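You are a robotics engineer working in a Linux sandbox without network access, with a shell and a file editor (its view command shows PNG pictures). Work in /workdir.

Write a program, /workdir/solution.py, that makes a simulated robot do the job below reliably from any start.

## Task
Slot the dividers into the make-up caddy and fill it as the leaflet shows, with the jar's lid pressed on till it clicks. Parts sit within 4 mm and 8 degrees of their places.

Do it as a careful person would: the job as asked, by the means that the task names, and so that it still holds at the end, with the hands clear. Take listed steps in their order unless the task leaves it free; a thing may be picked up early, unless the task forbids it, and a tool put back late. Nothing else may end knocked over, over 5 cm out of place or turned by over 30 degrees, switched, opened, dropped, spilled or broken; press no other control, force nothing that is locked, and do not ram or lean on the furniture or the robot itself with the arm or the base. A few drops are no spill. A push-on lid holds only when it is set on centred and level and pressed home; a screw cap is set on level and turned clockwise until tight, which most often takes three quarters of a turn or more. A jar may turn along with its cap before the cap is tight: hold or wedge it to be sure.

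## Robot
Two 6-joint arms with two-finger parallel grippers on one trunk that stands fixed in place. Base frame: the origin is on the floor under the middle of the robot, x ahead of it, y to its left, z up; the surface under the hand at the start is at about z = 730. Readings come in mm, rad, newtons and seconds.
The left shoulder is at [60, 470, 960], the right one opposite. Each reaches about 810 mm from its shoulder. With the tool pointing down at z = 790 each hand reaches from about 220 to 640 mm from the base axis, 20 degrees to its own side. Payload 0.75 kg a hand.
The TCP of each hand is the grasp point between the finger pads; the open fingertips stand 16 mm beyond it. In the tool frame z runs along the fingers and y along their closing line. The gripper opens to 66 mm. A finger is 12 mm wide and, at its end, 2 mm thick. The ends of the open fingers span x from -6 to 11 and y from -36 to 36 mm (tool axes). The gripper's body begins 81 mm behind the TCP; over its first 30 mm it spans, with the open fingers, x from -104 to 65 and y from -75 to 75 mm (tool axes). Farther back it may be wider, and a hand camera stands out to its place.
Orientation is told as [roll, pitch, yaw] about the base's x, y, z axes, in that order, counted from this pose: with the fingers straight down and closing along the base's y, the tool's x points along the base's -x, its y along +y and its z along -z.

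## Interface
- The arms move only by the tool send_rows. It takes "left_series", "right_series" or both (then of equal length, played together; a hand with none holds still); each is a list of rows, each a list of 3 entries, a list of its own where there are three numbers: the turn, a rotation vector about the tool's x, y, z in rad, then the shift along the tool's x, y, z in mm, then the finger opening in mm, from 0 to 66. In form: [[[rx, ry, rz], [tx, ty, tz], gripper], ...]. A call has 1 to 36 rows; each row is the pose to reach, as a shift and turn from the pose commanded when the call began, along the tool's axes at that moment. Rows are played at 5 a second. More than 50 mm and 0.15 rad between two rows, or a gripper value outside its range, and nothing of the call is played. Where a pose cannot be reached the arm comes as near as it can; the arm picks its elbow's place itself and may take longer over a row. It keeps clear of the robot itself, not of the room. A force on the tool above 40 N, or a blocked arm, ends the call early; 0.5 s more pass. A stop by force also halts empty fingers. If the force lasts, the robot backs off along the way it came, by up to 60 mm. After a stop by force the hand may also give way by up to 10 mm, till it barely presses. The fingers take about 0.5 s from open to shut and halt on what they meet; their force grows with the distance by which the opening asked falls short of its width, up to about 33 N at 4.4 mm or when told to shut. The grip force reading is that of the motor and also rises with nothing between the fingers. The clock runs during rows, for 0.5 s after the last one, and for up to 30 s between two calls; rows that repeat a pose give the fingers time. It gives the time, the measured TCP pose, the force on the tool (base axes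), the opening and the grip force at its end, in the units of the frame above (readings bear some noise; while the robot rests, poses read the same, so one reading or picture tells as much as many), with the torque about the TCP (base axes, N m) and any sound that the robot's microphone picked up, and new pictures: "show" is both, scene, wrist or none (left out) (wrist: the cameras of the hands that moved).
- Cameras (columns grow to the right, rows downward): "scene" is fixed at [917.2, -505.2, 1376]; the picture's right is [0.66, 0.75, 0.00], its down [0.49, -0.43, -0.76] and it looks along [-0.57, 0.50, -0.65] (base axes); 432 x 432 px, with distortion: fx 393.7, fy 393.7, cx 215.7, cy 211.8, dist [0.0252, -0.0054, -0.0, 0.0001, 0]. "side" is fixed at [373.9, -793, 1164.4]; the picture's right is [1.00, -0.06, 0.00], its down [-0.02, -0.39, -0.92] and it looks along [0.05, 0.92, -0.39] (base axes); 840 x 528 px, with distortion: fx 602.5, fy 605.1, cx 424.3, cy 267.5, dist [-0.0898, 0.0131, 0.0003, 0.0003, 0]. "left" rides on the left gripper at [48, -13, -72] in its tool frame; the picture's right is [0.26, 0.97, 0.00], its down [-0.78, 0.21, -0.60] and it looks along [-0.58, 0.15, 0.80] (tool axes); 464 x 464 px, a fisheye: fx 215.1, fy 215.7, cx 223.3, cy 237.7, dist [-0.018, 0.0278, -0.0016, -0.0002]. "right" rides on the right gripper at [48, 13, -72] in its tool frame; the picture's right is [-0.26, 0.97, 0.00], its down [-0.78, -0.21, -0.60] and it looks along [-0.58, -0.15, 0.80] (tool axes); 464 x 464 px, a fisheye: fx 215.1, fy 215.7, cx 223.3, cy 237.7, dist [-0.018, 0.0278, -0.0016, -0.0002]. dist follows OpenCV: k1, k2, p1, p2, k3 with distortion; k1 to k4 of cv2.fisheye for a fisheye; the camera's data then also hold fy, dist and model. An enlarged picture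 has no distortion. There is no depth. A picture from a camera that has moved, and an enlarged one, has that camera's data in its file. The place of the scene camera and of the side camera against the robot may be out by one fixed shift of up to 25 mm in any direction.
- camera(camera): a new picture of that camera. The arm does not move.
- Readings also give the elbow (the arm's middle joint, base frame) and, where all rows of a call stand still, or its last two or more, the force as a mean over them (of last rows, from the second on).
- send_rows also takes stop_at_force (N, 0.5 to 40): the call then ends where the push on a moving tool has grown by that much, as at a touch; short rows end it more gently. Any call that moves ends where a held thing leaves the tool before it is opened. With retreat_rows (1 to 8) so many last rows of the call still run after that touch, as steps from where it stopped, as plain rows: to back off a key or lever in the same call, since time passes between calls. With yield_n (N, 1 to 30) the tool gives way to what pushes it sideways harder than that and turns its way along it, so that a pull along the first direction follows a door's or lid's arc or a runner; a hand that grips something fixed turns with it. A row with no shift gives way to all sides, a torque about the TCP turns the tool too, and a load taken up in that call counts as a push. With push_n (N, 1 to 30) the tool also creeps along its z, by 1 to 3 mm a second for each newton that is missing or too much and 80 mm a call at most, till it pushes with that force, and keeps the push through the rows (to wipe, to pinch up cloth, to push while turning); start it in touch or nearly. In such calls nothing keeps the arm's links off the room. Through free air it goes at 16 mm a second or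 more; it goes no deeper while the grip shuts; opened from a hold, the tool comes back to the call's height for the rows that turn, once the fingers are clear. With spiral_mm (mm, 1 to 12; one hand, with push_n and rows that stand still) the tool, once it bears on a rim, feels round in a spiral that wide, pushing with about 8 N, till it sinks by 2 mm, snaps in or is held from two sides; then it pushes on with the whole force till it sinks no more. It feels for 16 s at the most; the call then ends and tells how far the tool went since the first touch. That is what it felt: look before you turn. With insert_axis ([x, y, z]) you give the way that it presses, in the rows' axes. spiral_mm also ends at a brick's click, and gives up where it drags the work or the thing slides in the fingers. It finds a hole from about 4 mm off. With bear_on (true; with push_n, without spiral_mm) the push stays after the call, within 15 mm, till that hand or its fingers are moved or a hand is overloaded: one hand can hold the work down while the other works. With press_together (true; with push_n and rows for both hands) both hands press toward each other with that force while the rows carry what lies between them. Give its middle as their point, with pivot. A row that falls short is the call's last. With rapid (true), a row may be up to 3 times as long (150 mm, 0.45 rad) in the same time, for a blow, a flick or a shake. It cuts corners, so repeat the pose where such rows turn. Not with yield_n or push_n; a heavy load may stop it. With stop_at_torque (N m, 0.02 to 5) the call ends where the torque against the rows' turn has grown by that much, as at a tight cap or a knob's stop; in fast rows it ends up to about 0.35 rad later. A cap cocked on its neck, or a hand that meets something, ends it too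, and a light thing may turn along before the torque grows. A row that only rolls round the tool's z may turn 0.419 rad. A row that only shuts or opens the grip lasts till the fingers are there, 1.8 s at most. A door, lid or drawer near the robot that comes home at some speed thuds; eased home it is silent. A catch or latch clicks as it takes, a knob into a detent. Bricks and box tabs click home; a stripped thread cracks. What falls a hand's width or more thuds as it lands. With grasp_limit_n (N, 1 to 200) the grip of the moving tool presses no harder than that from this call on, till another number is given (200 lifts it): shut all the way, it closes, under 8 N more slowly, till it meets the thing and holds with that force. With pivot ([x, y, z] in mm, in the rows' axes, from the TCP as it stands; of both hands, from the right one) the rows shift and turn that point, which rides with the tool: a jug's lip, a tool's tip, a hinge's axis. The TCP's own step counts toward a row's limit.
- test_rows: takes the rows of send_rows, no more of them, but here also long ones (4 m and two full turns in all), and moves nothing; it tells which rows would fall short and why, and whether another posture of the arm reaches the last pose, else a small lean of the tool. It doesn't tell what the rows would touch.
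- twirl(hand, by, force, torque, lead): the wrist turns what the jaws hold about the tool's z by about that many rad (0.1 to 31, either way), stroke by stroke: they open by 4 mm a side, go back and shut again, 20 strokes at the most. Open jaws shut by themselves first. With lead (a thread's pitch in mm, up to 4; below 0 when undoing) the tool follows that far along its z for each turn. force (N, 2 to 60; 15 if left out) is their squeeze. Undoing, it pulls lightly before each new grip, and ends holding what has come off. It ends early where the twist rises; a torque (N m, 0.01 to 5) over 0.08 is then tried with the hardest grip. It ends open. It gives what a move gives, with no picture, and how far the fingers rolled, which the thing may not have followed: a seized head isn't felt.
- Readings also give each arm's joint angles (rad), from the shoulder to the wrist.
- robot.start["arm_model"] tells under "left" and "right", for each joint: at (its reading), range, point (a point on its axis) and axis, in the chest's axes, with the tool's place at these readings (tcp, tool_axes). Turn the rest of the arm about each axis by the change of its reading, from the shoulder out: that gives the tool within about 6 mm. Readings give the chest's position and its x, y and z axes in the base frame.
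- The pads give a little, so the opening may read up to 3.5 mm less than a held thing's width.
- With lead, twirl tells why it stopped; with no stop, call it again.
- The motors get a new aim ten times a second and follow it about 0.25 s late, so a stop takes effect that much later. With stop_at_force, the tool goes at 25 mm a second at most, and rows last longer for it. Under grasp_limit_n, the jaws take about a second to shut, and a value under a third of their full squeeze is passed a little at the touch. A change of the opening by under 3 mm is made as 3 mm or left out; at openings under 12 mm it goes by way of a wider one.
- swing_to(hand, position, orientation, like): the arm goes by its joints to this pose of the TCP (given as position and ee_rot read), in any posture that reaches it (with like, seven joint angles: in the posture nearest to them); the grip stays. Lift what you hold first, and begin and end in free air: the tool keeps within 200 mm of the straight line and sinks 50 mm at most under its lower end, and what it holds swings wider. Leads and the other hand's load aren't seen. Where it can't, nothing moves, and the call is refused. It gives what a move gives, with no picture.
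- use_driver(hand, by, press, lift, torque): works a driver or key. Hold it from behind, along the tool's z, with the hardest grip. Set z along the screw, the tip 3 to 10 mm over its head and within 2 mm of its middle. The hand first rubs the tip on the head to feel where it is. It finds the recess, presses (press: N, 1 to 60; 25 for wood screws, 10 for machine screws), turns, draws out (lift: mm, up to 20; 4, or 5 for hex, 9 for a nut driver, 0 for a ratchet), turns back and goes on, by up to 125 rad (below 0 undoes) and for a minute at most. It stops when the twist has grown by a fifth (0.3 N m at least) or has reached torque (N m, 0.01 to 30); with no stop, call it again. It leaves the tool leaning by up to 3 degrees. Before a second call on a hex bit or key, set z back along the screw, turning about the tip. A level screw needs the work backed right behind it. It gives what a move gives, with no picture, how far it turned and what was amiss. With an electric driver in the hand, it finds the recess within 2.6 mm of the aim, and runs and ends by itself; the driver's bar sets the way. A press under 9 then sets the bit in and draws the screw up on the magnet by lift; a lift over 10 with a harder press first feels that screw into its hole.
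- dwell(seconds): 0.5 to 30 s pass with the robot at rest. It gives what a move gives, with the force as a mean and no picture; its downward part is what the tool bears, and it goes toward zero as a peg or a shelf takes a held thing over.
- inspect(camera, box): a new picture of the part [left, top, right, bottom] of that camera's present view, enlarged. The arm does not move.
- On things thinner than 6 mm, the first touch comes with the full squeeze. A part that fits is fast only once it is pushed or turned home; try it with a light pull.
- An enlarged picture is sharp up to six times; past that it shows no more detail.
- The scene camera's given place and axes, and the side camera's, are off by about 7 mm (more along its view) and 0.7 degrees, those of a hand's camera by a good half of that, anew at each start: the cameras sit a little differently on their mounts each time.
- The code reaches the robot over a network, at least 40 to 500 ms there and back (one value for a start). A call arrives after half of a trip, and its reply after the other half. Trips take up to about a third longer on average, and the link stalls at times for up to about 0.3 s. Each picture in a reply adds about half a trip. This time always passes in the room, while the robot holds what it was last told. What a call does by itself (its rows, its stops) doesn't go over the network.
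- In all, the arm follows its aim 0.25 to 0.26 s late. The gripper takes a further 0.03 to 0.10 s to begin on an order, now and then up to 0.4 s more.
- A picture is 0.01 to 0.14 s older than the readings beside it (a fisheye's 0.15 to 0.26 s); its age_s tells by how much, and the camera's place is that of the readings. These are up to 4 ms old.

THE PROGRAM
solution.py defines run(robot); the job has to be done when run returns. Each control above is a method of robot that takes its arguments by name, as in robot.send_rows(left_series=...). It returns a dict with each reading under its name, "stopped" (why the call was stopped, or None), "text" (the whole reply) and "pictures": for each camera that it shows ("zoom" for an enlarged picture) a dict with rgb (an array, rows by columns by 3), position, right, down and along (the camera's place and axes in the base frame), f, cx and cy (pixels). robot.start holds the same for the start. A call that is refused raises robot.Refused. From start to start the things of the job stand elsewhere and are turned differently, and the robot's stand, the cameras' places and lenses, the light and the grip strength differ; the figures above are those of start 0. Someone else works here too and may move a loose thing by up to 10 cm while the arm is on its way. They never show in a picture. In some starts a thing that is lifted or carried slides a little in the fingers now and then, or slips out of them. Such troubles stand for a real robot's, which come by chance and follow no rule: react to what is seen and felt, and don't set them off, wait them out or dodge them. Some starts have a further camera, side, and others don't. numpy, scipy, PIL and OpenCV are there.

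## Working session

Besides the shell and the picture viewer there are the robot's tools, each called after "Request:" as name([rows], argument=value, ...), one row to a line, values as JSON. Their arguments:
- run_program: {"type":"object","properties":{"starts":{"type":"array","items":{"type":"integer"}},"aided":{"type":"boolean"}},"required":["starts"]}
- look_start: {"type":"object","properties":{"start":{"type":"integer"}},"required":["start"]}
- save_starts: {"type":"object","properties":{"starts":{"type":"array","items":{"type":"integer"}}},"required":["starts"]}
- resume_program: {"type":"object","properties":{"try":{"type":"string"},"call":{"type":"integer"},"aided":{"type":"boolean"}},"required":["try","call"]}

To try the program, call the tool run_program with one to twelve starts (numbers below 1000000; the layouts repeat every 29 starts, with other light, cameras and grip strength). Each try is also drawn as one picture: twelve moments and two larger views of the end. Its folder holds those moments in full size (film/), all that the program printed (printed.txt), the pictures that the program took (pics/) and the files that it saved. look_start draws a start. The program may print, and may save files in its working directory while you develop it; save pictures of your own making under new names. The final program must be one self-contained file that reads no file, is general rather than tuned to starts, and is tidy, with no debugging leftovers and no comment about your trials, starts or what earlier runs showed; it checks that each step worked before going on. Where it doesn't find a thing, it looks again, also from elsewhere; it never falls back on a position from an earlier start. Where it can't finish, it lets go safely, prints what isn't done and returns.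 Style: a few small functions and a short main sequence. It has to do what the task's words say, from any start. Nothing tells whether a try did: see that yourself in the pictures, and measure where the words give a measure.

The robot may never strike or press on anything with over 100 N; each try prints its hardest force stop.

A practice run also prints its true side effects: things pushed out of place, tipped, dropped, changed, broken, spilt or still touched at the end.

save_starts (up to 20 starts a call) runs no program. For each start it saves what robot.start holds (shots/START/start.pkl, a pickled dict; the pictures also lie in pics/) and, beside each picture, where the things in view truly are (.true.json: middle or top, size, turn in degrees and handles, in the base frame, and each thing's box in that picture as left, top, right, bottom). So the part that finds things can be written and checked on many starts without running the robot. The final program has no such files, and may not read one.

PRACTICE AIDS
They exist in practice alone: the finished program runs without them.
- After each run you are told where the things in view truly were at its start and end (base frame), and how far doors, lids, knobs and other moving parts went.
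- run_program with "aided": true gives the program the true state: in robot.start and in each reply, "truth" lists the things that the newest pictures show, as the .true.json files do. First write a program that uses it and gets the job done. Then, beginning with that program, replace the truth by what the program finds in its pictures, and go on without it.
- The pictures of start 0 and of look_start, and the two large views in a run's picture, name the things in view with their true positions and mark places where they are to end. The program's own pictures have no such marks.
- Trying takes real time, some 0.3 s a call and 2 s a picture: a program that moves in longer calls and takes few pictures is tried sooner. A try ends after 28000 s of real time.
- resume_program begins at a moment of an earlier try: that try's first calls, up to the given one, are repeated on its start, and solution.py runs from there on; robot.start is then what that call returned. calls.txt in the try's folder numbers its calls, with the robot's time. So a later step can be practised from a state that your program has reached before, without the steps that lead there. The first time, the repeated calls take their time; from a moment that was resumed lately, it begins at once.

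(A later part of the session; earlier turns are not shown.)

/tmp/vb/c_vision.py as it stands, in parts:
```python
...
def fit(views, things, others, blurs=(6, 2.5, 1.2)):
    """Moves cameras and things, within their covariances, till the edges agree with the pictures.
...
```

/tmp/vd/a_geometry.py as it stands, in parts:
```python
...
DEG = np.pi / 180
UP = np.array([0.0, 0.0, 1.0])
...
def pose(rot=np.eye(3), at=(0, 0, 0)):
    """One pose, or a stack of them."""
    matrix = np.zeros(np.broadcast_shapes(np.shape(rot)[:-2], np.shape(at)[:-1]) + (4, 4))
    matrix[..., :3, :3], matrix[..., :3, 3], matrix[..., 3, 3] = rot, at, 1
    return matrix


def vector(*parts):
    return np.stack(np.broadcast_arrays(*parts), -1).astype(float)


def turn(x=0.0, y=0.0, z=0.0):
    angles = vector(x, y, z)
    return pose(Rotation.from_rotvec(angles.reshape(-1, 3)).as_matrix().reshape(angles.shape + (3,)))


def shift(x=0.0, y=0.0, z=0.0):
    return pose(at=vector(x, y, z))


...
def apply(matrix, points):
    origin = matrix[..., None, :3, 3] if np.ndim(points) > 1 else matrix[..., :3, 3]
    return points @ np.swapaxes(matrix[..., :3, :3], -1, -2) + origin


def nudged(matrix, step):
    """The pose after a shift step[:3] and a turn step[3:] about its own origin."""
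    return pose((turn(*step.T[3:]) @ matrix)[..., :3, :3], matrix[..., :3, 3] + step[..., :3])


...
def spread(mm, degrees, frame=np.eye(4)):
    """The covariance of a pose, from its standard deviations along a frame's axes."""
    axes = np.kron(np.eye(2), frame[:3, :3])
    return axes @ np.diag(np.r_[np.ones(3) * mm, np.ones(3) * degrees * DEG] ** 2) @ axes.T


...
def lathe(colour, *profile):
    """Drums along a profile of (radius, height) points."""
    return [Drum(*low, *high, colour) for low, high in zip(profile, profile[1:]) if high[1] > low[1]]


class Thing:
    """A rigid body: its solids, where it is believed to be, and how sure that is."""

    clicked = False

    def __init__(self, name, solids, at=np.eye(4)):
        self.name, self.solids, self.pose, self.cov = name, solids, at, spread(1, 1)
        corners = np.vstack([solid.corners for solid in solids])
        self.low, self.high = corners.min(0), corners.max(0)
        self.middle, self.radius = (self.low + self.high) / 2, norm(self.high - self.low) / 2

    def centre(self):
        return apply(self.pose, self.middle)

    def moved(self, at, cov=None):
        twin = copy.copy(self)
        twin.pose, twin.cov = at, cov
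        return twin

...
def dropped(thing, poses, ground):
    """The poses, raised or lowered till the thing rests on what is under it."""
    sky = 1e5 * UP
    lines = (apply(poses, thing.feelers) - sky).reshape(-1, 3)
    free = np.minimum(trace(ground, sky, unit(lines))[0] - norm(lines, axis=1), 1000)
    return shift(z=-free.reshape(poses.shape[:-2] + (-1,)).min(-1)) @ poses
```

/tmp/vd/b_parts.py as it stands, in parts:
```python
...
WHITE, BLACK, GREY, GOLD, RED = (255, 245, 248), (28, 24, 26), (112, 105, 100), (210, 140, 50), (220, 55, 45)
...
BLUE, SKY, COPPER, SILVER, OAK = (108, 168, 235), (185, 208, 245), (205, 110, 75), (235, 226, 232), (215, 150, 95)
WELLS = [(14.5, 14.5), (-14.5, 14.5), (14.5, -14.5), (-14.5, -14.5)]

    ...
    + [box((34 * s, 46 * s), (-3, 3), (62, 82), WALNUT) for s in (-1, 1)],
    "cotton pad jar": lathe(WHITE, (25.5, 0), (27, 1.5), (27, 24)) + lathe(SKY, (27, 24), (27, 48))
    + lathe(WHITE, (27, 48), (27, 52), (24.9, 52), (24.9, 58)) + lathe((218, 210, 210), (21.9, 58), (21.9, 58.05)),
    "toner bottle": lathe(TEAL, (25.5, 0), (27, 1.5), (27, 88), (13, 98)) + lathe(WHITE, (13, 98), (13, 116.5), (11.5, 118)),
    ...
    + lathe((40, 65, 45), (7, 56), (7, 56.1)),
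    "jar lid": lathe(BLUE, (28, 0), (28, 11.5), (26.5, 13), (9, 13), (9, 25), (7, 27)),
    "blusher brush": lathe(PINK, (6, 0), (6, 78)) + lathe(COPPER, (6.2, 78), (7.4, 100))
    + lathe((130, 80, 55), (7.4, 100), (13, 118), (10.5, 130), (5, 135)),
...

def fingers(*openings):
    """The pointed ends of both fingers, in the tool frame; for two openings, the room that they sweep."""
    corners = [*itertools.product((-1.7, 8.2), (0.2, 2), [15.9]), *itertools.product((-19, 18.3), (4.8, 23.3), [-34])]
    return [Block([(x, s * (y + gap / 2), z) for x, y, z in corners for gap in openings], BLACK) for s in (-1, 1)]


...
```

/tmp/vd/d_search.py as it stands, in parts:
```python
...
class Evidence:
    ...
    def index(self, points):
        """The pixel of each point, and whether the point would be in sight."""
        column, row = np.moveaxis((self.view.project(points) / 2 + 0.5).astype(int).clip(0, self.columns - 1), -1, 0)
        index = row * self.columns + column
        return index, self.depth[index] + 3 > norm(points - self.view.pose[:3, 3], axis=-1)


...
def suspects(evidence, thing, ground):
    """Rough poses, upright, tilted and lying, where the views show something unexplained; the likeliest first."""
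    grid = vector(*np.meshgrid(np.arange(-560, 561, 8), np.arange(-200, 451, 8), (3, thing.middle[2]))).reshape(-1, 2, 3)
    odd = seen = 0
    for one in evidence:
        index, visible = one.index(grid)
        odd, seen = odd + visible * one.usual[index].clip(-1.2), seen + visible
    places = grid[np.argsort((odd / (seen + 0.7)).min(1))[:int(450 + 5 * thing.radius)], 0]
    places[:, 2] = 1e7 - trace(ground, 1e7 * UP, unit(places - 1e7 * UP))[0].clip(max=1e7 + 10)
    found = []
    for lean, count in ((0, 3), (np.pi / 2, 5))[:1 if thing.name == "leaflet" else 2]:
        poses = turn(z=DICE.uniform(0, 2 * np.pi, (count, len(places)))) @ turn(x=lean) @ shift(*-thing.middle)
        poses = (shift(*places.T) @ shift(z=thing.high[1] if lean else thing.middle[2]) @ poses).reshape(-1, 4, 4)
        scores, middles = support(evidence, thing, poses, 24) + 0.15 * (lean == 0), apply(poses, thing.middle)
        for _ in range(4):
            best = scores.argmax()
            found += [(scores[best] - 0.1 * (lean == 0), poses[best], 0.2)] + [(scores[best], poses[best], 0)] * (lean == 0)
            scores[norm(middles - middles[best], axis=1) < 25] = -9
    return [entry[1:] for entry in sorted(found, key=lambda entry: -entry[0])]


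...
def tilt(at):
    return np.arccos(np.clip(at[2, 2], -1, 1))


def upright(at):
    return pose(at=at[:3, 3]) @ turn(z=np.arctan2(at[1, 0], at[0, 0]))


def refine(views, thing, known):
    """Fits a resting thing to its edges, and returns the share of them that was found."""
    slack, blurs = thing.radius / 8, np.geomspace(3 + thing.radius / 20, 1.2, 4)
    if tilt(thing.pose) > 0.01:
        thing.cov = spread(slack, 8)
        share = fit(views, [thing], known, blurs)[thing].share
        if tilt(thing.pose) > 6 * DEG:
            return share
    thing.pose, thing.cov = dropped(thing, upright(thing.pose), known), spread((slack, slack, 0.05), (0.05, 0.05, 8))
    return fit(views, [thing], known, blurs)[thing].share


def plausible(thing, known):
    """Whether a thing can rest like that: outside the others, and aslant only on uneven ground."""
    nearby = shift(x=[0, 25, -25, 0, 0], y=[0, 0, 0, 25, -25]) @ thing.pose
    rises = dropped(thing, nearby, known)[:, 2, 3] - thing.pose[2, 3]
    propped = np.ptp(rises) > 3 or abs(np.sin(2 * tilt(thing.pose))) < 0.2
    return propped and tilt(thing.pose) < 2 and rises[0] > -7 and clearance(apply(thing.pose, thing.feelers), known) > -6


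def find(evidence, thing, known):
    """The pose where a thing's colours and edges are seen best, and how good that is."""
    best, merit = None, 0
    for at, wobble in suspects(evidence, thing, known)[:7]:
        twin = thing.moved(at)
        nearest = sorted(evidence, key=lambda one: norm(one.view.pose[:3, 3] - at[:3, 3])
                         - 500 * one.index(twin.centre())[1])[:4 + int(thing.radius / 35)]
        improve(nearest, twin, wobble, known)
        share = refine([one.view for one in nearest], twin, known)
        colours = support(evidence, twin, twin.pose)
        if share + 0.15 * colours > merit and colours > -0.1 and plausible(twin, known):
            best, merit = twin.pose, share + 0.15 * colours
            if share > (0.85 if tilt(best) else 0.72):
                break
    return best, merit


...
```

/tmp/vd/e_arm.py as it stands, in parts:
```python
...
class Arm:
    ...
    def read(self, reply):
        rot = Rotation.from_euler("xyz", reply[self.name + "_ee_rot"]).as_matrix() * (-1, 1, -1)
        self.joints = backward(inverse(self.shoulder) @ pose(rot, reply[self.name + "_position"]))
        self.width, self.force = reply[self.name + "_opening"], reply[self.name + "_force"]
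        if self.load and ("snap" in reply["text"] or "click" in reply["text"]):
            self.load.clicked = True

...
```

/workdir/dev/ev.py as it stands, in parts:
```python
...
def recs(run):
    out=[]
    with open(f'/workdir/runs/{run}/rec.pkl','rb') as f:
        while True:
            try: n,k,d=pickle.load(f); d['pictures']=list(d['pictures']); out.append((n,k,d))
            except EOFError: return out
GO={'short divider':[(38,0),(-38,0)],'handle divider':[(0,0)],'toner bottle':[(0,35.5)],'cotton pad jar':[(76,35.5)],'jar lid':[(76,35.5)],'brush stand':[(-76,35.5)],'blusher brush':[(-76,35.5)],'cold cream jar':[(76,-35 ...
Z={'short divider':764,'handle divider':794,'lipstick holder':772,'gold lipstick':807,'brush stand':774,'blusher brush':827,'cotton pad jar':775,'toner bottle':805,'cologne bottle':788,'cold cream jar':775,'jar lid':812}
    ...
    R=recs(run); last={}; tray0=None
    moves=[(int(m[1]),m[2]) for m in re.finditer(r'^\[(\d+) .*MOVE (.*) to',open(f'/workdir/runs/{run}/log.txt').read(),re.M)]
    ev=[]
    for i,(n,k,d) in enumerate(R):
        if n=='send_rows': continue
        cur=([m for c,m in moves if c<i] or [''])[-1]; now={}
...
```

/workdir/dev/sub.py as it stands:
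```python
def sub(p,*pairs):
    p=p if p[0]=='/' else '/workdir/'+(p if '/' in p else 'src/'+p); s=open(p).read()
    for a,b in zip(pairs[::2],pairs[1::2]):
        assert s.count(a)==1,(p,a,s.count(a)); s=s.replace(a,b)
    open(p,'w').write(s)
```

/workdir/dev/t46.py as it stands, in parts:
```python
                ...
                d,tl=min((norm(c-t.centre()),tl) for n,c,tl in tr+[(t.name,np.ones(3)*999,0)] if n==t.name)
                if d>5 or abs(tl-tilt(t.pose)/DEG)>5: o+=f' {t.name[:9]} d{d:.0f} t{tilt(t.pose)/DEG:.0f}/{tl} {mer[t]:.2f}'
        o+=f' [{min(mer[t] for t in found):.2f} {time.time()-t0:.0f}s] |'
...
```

View /workdir/view/a.png

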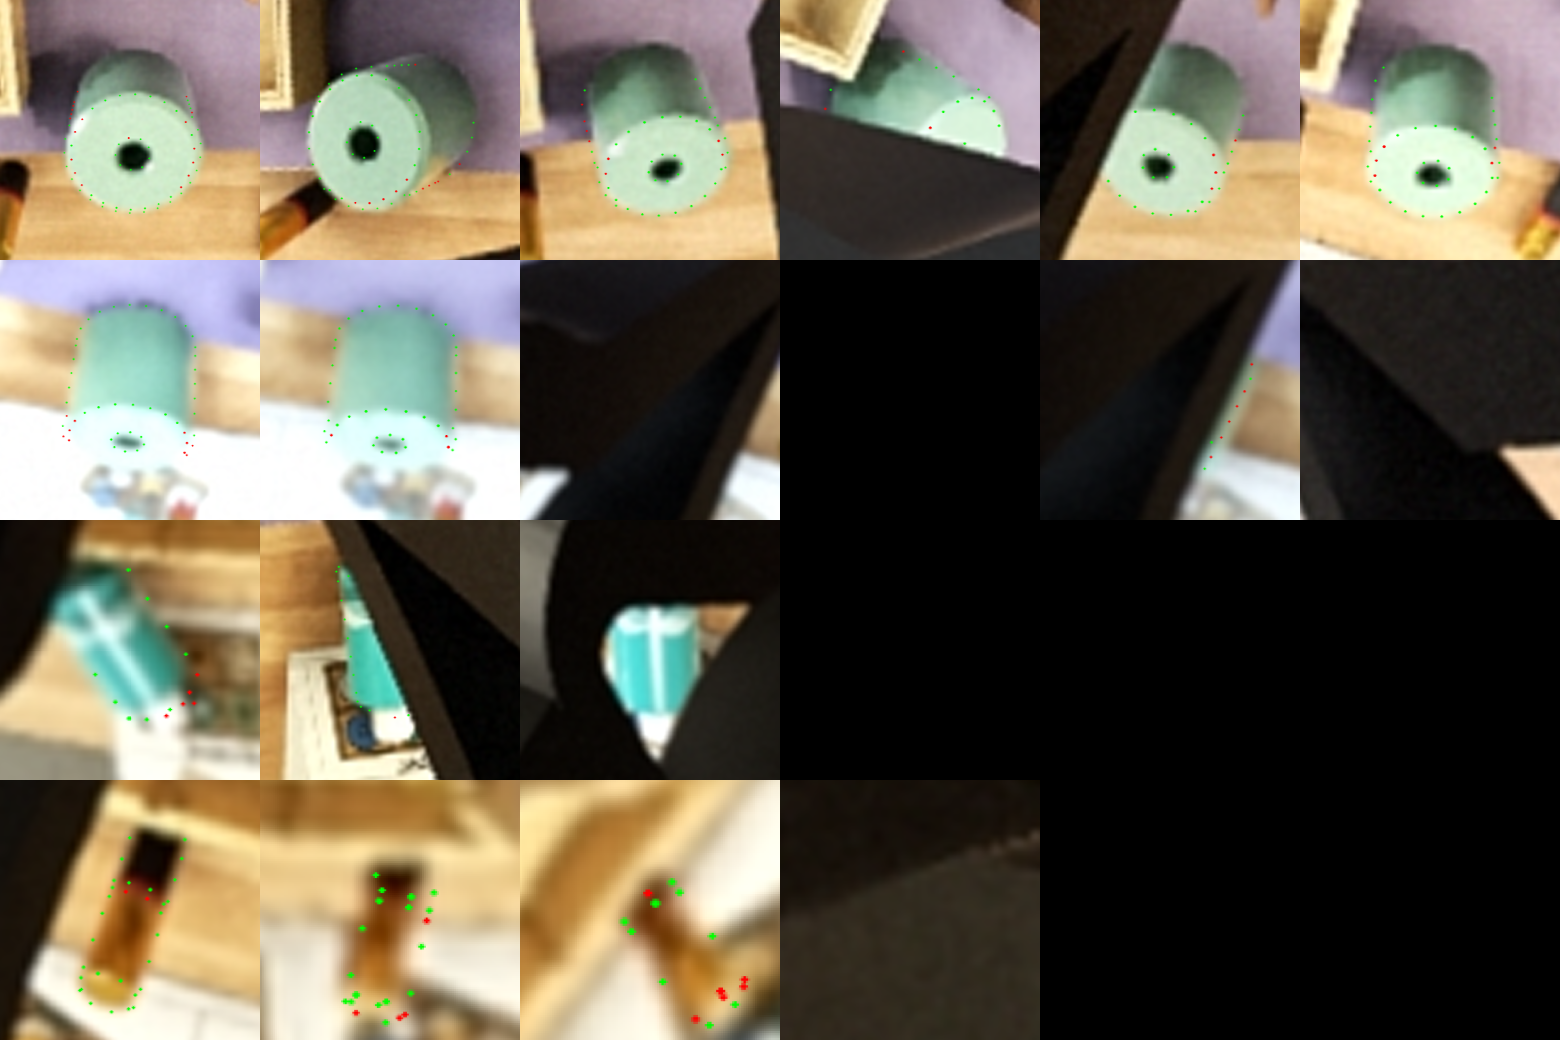

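```bash
cd /workdir/dev; python ev.py $(cd ../runs; ls -d 013_* 015_*) | awk 'NR%2{n=$1; t=$4} !(NR%2){print n,t,$0}' | grep -oE "^[^ ]+ [0-9]+|[0-9]+:[a-z ]+ [0-9]{2,3}mm \([a-z ]+\)" | tr '\n' ' ' | sed 's/ 01\([35]_\)/\n01\1/g' | cut -c1-260
```

```text
013_start0 3
013_start1 5 138:short divider 28mm (during handle d) 138:short divider 21mm (during handle d) 138:caddy tray 24mm (during handle d) 145:short divider 11mm (during handle d) 145:short divider 11mm (during handle d) 145:caddy tray 12mm (during handle d) 149:sho
013_start11 5
013_start17 2
013_start2 1
013_start20 1
013_start22 1
013_start3 4
013_start4 1
013_start5 4
013_start6 0
013_start7 3
015_start100 0
015_start101 9
015_start102 3
015_start103 0
015_start105 9
015_start106 8 Traceback (most recent call last):
  File "/workdir/dev/ev.py", line 27, in <module>
    tr=last['caddy tray'][0]; c=complex(*tr['centre'][:2]); r=np.exp(1j*np.radians(tr['yaw'])); s=''
       ~~~~^^^^^^^^^^^^^^
KeyError: 'caddy tray'
```

```bash
cd /workdir/dev; cat > jumps.py <<'EOF'
"""python jumps.py RUN... : true jumps (>18 mm, same height) of things while both hands are open"""
from ev import *
for run in sys.argv[1:]:
    last={}; s=''; held={}
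    moves=[(int(m[1]),m[2]) for m in re.finditer(r'^\[(\d+) .*MOVE (.*) to',open(f'/workdir/runs/{run}/log.txt').read(),re.M)]
    for i,(n,k,d) in enumerate(recs(run)):
        cur=([(c,m) for c,m in moves if c<i] or [(0,'')])[-1]
        if any(v[0][2]==0 for v in k.values() if n=='send_rows'): held[cur[1]]=i
        ts=d.get('truth',[])
        for t in ts:
            nm=t['name']
            if nm in ('gold lipstick','short divider'): continue
            if nm in last and held.get(nm,-1)<last[nm][0]:
                dd=np.linalg.norm(np.subtract(t['centre'],last[nm][1]))
                if dd>18: s+=f' {last[nm][0]}-{i}:{nm} {dd:.0f} (move {cur[0]} {cur[1][:9]})'
            last[nm]=i,t['centre']
    if s: print(run,s[:400])
EOF
python jumps.py $(cd ../runs; ls -d 013_* 015_* 011_*)
```

```text
011_start17  96-97:handle divider 22 (move 0 ) 97-98:handle divider 323 (move 0 ) 111-112:handle divider 27 (move 0 ) 128-129:brush stand 20 (move 0 ) 129-130:brush stand 188 (move 0 ) 134-135:brush stand 61 (move 0 ) 143-144:brush stand 28 (move 0 ) 158-159:cotton pad jar 41 (move 0 ) 159-160:cotton pad jar 142 (move 0 ) 164-165:cotton pad jar 66 (move 0 ) 170-171:cotton pad jar 31 (move 0 )
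011_start22  105-106:handle divider 19 (move 0 ) 106-107:handle divider 325 (move 0 ) 111-112:handle divider 19 (move 0 )
011_start8  99-100:handle divider 42 (move 0 ) 100-101:handle divider 323 (move 0 ) 118-119:handle divider 32 (move 0 ) 133-134:brush stand 19 (move 0 ) 134-135:brush stand 245 (move 0 ) 139-140:brush stand 57 (move 0 ) 162-163:brush stand 31 (move 0 ) 178-179:cotton pad jar 40 (move 0 ) 179-180:cotton pad jar 212 (move 0 ) 180-181:cotton pad jar 159 (move 0 ) 185-186:cotton pad jar 23 (move 0 ) 207-208:cott
013_start1  135-136:caddy tray 28 (move 84 handle di) 336-337:brush stand 61 (move 335 brush sta)
013_start11  296-297:jar lid 72 (move 295 jar lid)
013_start2  308-309:blusher brush 19 (move 284 blusher b)
015_start110  315-316:lipstick holder 55 (move 314 lipstick )
015_start97  380-381:cologne bottle 58 (move 375 blusher b)
015_start99  523-524:cotton pad jar 59 (move 517 jar lid) 524-525:cotton pad jar 159 (move 517 jar lid) 528-529:cotton pad jar 22 (move 517 jar lid) 529-530:cotton pad jar 214 (move 517 jar lid) 539-540:cotton pad jar 25 (move 517 jar lid) 541-542:cotton pad jar 229 (move 517 jar lid) 543-544:cotton pad jar 218 (move 517 jar lid) 545-546:cotton pad jar 179 (move 517 jar lid) 547-548:cotton pad jar 195 (move 5
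```

```bash
cd /workdir/dev; python - <<'EOF'
from sub import sub
sub('a_geometry.py','    clicked = False\n','    clicked, setbacks = False, 0\n',
'''    def moved(self, at''','''    def passes(self, share, least):
        """Whether enough of its edges were found. Less is asked after each setback with it."""
        return share > least - 0.07 * self.setbacks

    def moved(self, at''')
sub('b_parts.py',
'''WELLS = [''','''LID = np.array([(28, 0), (28, 11.5), (26.5, 13), (9, 13), (9, 25), (7, 27)])
JAR = lathe(WHITE, (25.5, 0), (27, 1.5), (27, 24)) + lathe(SKY, (27, 24), (27, 48)) + lathe(WHITE, (27, 48), (27, 52))
WELLS = [''',
'''lathe(WHITE, (25.5, 0), (27, 1.5), (27, 24)) + lathe(SKY, (27, 24), (27, 48))
    + lathe(WHITE, (27, 48), (27, 52), (24.9, 52), (24.9, 58)) + lathe''','''JAR + lathe(WHITE, (24.9, 52), (24.9, 58)) + lathe''',
'''lathe(BLUE, (28, 0), (28, 11.5), (26.5, 13), (9, 13), (9, 25), (7, 27)),
''','''lathe(BLUE, *LID),
    "closed jar": JAR + lathe(BLUE, *LID + (0, 52.5)),
''',
'''def fingers(*openings):
    """The pointed ends of both fingers, in the tool frame; for two openings, the room that they sweep."""''',
'''def fingers(opening):
    """The pointed ends of both fingers, in the tool frame."""''',
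'(y + gap / 2), z) for x, y, z in corners for gap in openings]','(y + opening / 2), z) for x, y, z in corners]')
sub('d_search.py',
'[:1 if thing.name == "leaflet" else 2]','[:1 if thing.name in ("leaflet", "tray") else 2]',
'''def refine(views, thing, known):''','''def settled(thing, ground):
    """The pose near its own in which a thing's middle rests lowest."""
    leans = vector(0, 0, 0, *np.mgrid[-12:13:2, -12:13:2].reshape(2, -1), 0)
    poses = dropped(thing, nudged(thing.pose @ shift(*thing.middle), leans * DEG) @ shift(*-thing.middle), ground)
    return poses[(apply(poses, thing.middle)[:, 2] + norm(leans, axis=1) / 40).argmin()]


def stood_up(thing):
    """The pose in which a lying cube would fill the same room standing."""
    axis = np.abs(thing.pose[2, :3]).argmax()
    quarter = np.cross(UP, np.eye(3)[axis]) * np.sign(thing.pose[2, axis]) * np.pi / 2
    return thing.pose @ shift(*thing.middle) @ turn(*quarter) @ shift(*-thing.middle)


def refine(views, thing, known):''',
'''        share = fit(views, [thing], known, blurs)[thing].share
        if tilt(thing.pose) > 6 * DEG:
            return share
    thing.pose, thing.cov = dropped(thing, upright(thing.pose), known), spread((slack, slack, 0.05), (0.05, 0.05, 8))
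''','''        fit(views, [thing], known, blurs)
        thing.pose, thing.cov = settled(thing, known), spread((slack, slack, 0.3), (1, 1, 8))
    if tilt(thing.pose) < 5 * DEG:
        thing.pose, thing.cov = dropped(thing, upright(thing.pose), known), spread((slack, slack, 0.05), (0.05, 0.05, 8))
''',
'''        share = refine([one.view for one in nearest], twin, known)
''','''        twins = [twin] + [twin.moved(stood_up(twin))] * (thing.name == "lipstick holder" and tilt(twin.pose) > 1)
        shares = {twin: refine([one.view for one in nearest], twin, known) for twin in twins}
        twin, share = max(shares.items(), key=lambda option: option[1] - 0.06 * tilt(option[0].pose))
''')
sub('d_search.py','[twin] + [twin.moved(stood_up(twin))] * (thing.name == "lipstick holder" and tilt(twin.pose) > 1)','[twin, twin.moved(stood_up(twin))] if "holder" in thing.name and tilt(twin.pose) > 1 else [twin]')
EOF
(python t46.py 015_start{96,97,99,100,101,102} 013_start{0,1,2,3,4,5} & python t46.py 015_start{103,105,106,108,110,111} 013_start{6,7,11,17,20,22}; wait)
```

```text
015_start96  [0.93 13s] | [0.88 13s] |
015_start103  [0.94 15s] | [0.93 15s] |
015_start97  [0.87 18s] | [0.88 16s] |
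015_start105  [0.88 20s] | [0.88 22s] |
015_start99  [0.93 13s] | [0.93 14s] |
015_start106  [0.81 21s] | [0.81 21s] |
015_start100  [0.82 15s] | gold lips d476 t0/0 0.83 [0.83 15s] |
015_start101  cologne b d7 t0/13 0.71 [0.71 16s] | cologne b d8 t0/13 0.71 [0.71 16s] |
015_start108  toner bot MISSED 0.50 gold lips MISSED 0.61 [0.85 21s] | toner bot d15 t58/67 0.83 gold lips MISSED 0.69 [0.83 21s] |
015_start110  [0.93 11s] | [0.92 12s] |
015_start102  [0.91 15s] | [0.88 15s] |
015_start111  [0.94 11s] | [0.92 11s] |
013_start0  [0.85 13s] | [0.87 15s] |
013_start6  [0.87 11s] | [0.91 11s] |
013_start1  [0.89 13s] | [0.86 14s] |
013_start7  [0.93 11s] | [0.92 11s] |
013_start2  [0.92 11s] | [0.91 13s] |
013_start11  cologne b MISSED 0.68 gold lips MISSED 0.42 [0.92 16s] | cologne b MISSED 0.68 gold lips MISSED 0.39 [0.92 16s] |
013_start3  cologne b MISSED 0.68 [0.87 15s] | cologne b MISSED 0.69 [0.87 14s] |
013_start17  [0.93 11s] | [0.94 10s] |
013_start20  [0.92 13s] | [0.90 13s] |
013_start4  [0.79 19s] | [0.78 19s] |
013_start22  [0.80 14s] | [0.80 14s] |
013_start5  [0.89 14s] | [0.91 14s] |
```

```bash
cd /workdir/dev; python - <<'EOF'
from sub import sub
import re
s=open('/workdir/src/d_search.py').read()
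a=s.index('def refine('); b=s.index('def plausible(')
s=s[:a]+'''def refine(views, thing, known):
    """Fits a resting thing to its edges, as it is and once it has settled. Returns the share of them that was found."""
    slack, blurs, options = thing.radius / 8, np.geomspace(3 + thing.radius / 20, 1.2, 4), []
    if tilt(thing.pose) > 0.01:
        thing.cov = spread(slack, 8)
        options.append((fit(views, [thing], known, blurs)[thing].share - 0.05, thing.pose))
        thing.pose, thing.cov = settled(thing, known), spread((slack, slack, 0.3), (1, 1, 8))
    if tilt(thing.pose) < 5 * DEG:
        thing.pose, thing.cov = dropped(thing, upright(thing.pose), known), spread((slack, slack, 0.05), (0.05, 0.05, 8))
    options.append((fit(views, [thing], known, blurs)[thing].share, thing.pose))
    share, thing.pose = max(options, key=lambda option: option[0])
    return share


'''+s[b:]
open('/workdir/src/d_search.py','w').write(s)
sub('d_search.py','nudged(thing.pose @ shift(*thing.middle), leans * DEG) @ shift(*-thing.middle)','nudged(thing.pose, leans * DEG)')
sub('dev/t46.py',"o+=f' {t.name[:9]} d{d:.0f}","o+=f' {t.name[:9]} {t.pose[:3,3].round()} d{d:.0f}")
EOF
(SEEDS=4 python t46.py 015_start{97,99,100,101}  013_start{2,3} & SEEDS=3 python t46.py 015_start{105,106,108,110,111} 013_start{4,11}; wait)
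```

```text
015_start97  [0.89 13s] | [0.87 15s] | [0.88 14s] | [0.87 13s] |
015_start105  [0.88 19s] | lipstick  [-368.   30.    2.] d5 t15/14 0.95 [0.88 19s] | [0.88 20s] |
015_start99  [0.94 12s] | [0.92 12s] | [0.95 12s] | brush sta [-168.  136.   -0.] d2 t7/0 0.99 [0.93 13s] |
015_start106  brush sta [-186.  169.   -1.] d6 t7/16 0.85 [0.81 19s] | [0.81 18s] | brush sta [-186.  166.    3.] d10 t9/16 0.85 [0.81 18s] |
015_start100  [0.79 15s] | [0.81 15s] | [0.81 14s] | [0.79 15s] |
015_start108  toner bot MISSED 0.67 brush sta [-233.  148.   -0.] d1 t6/0 0.88 gold lips MISSED 0.48 [0.80 18s] | toner bot MISSED 0.69 brush sta [-222.  119.   28.] d1 t90/0 0.88 gold lips MISSED 0.54 [0.78 19s] | toner bot MISSED 0.50 [0.81 20s] |
015_start110  [0.93 10s] | [0.92 10s] | [0.91 12s] |
015_start101  [0.90 13s] | [0.91 12s] | [0.90 11s] | [0.90 12s] |
015_start111  [0.91 9s] | [0.93 8s] | [0.91 8s] |
013_start2  [0.90 10s] | [0.89 11s] | [0.88 10s] | [0.89 11s] |
013_start4  [0.79 15s] | [0.77 15s] | [0.76 15s] |
013_start3  [0.87 13s] | [0.86 9s] | [0.86 11s] | [0.88 11s] |
013_start11  [0.88 10s] | [0.86 11s] | [0.87 10s] |
```

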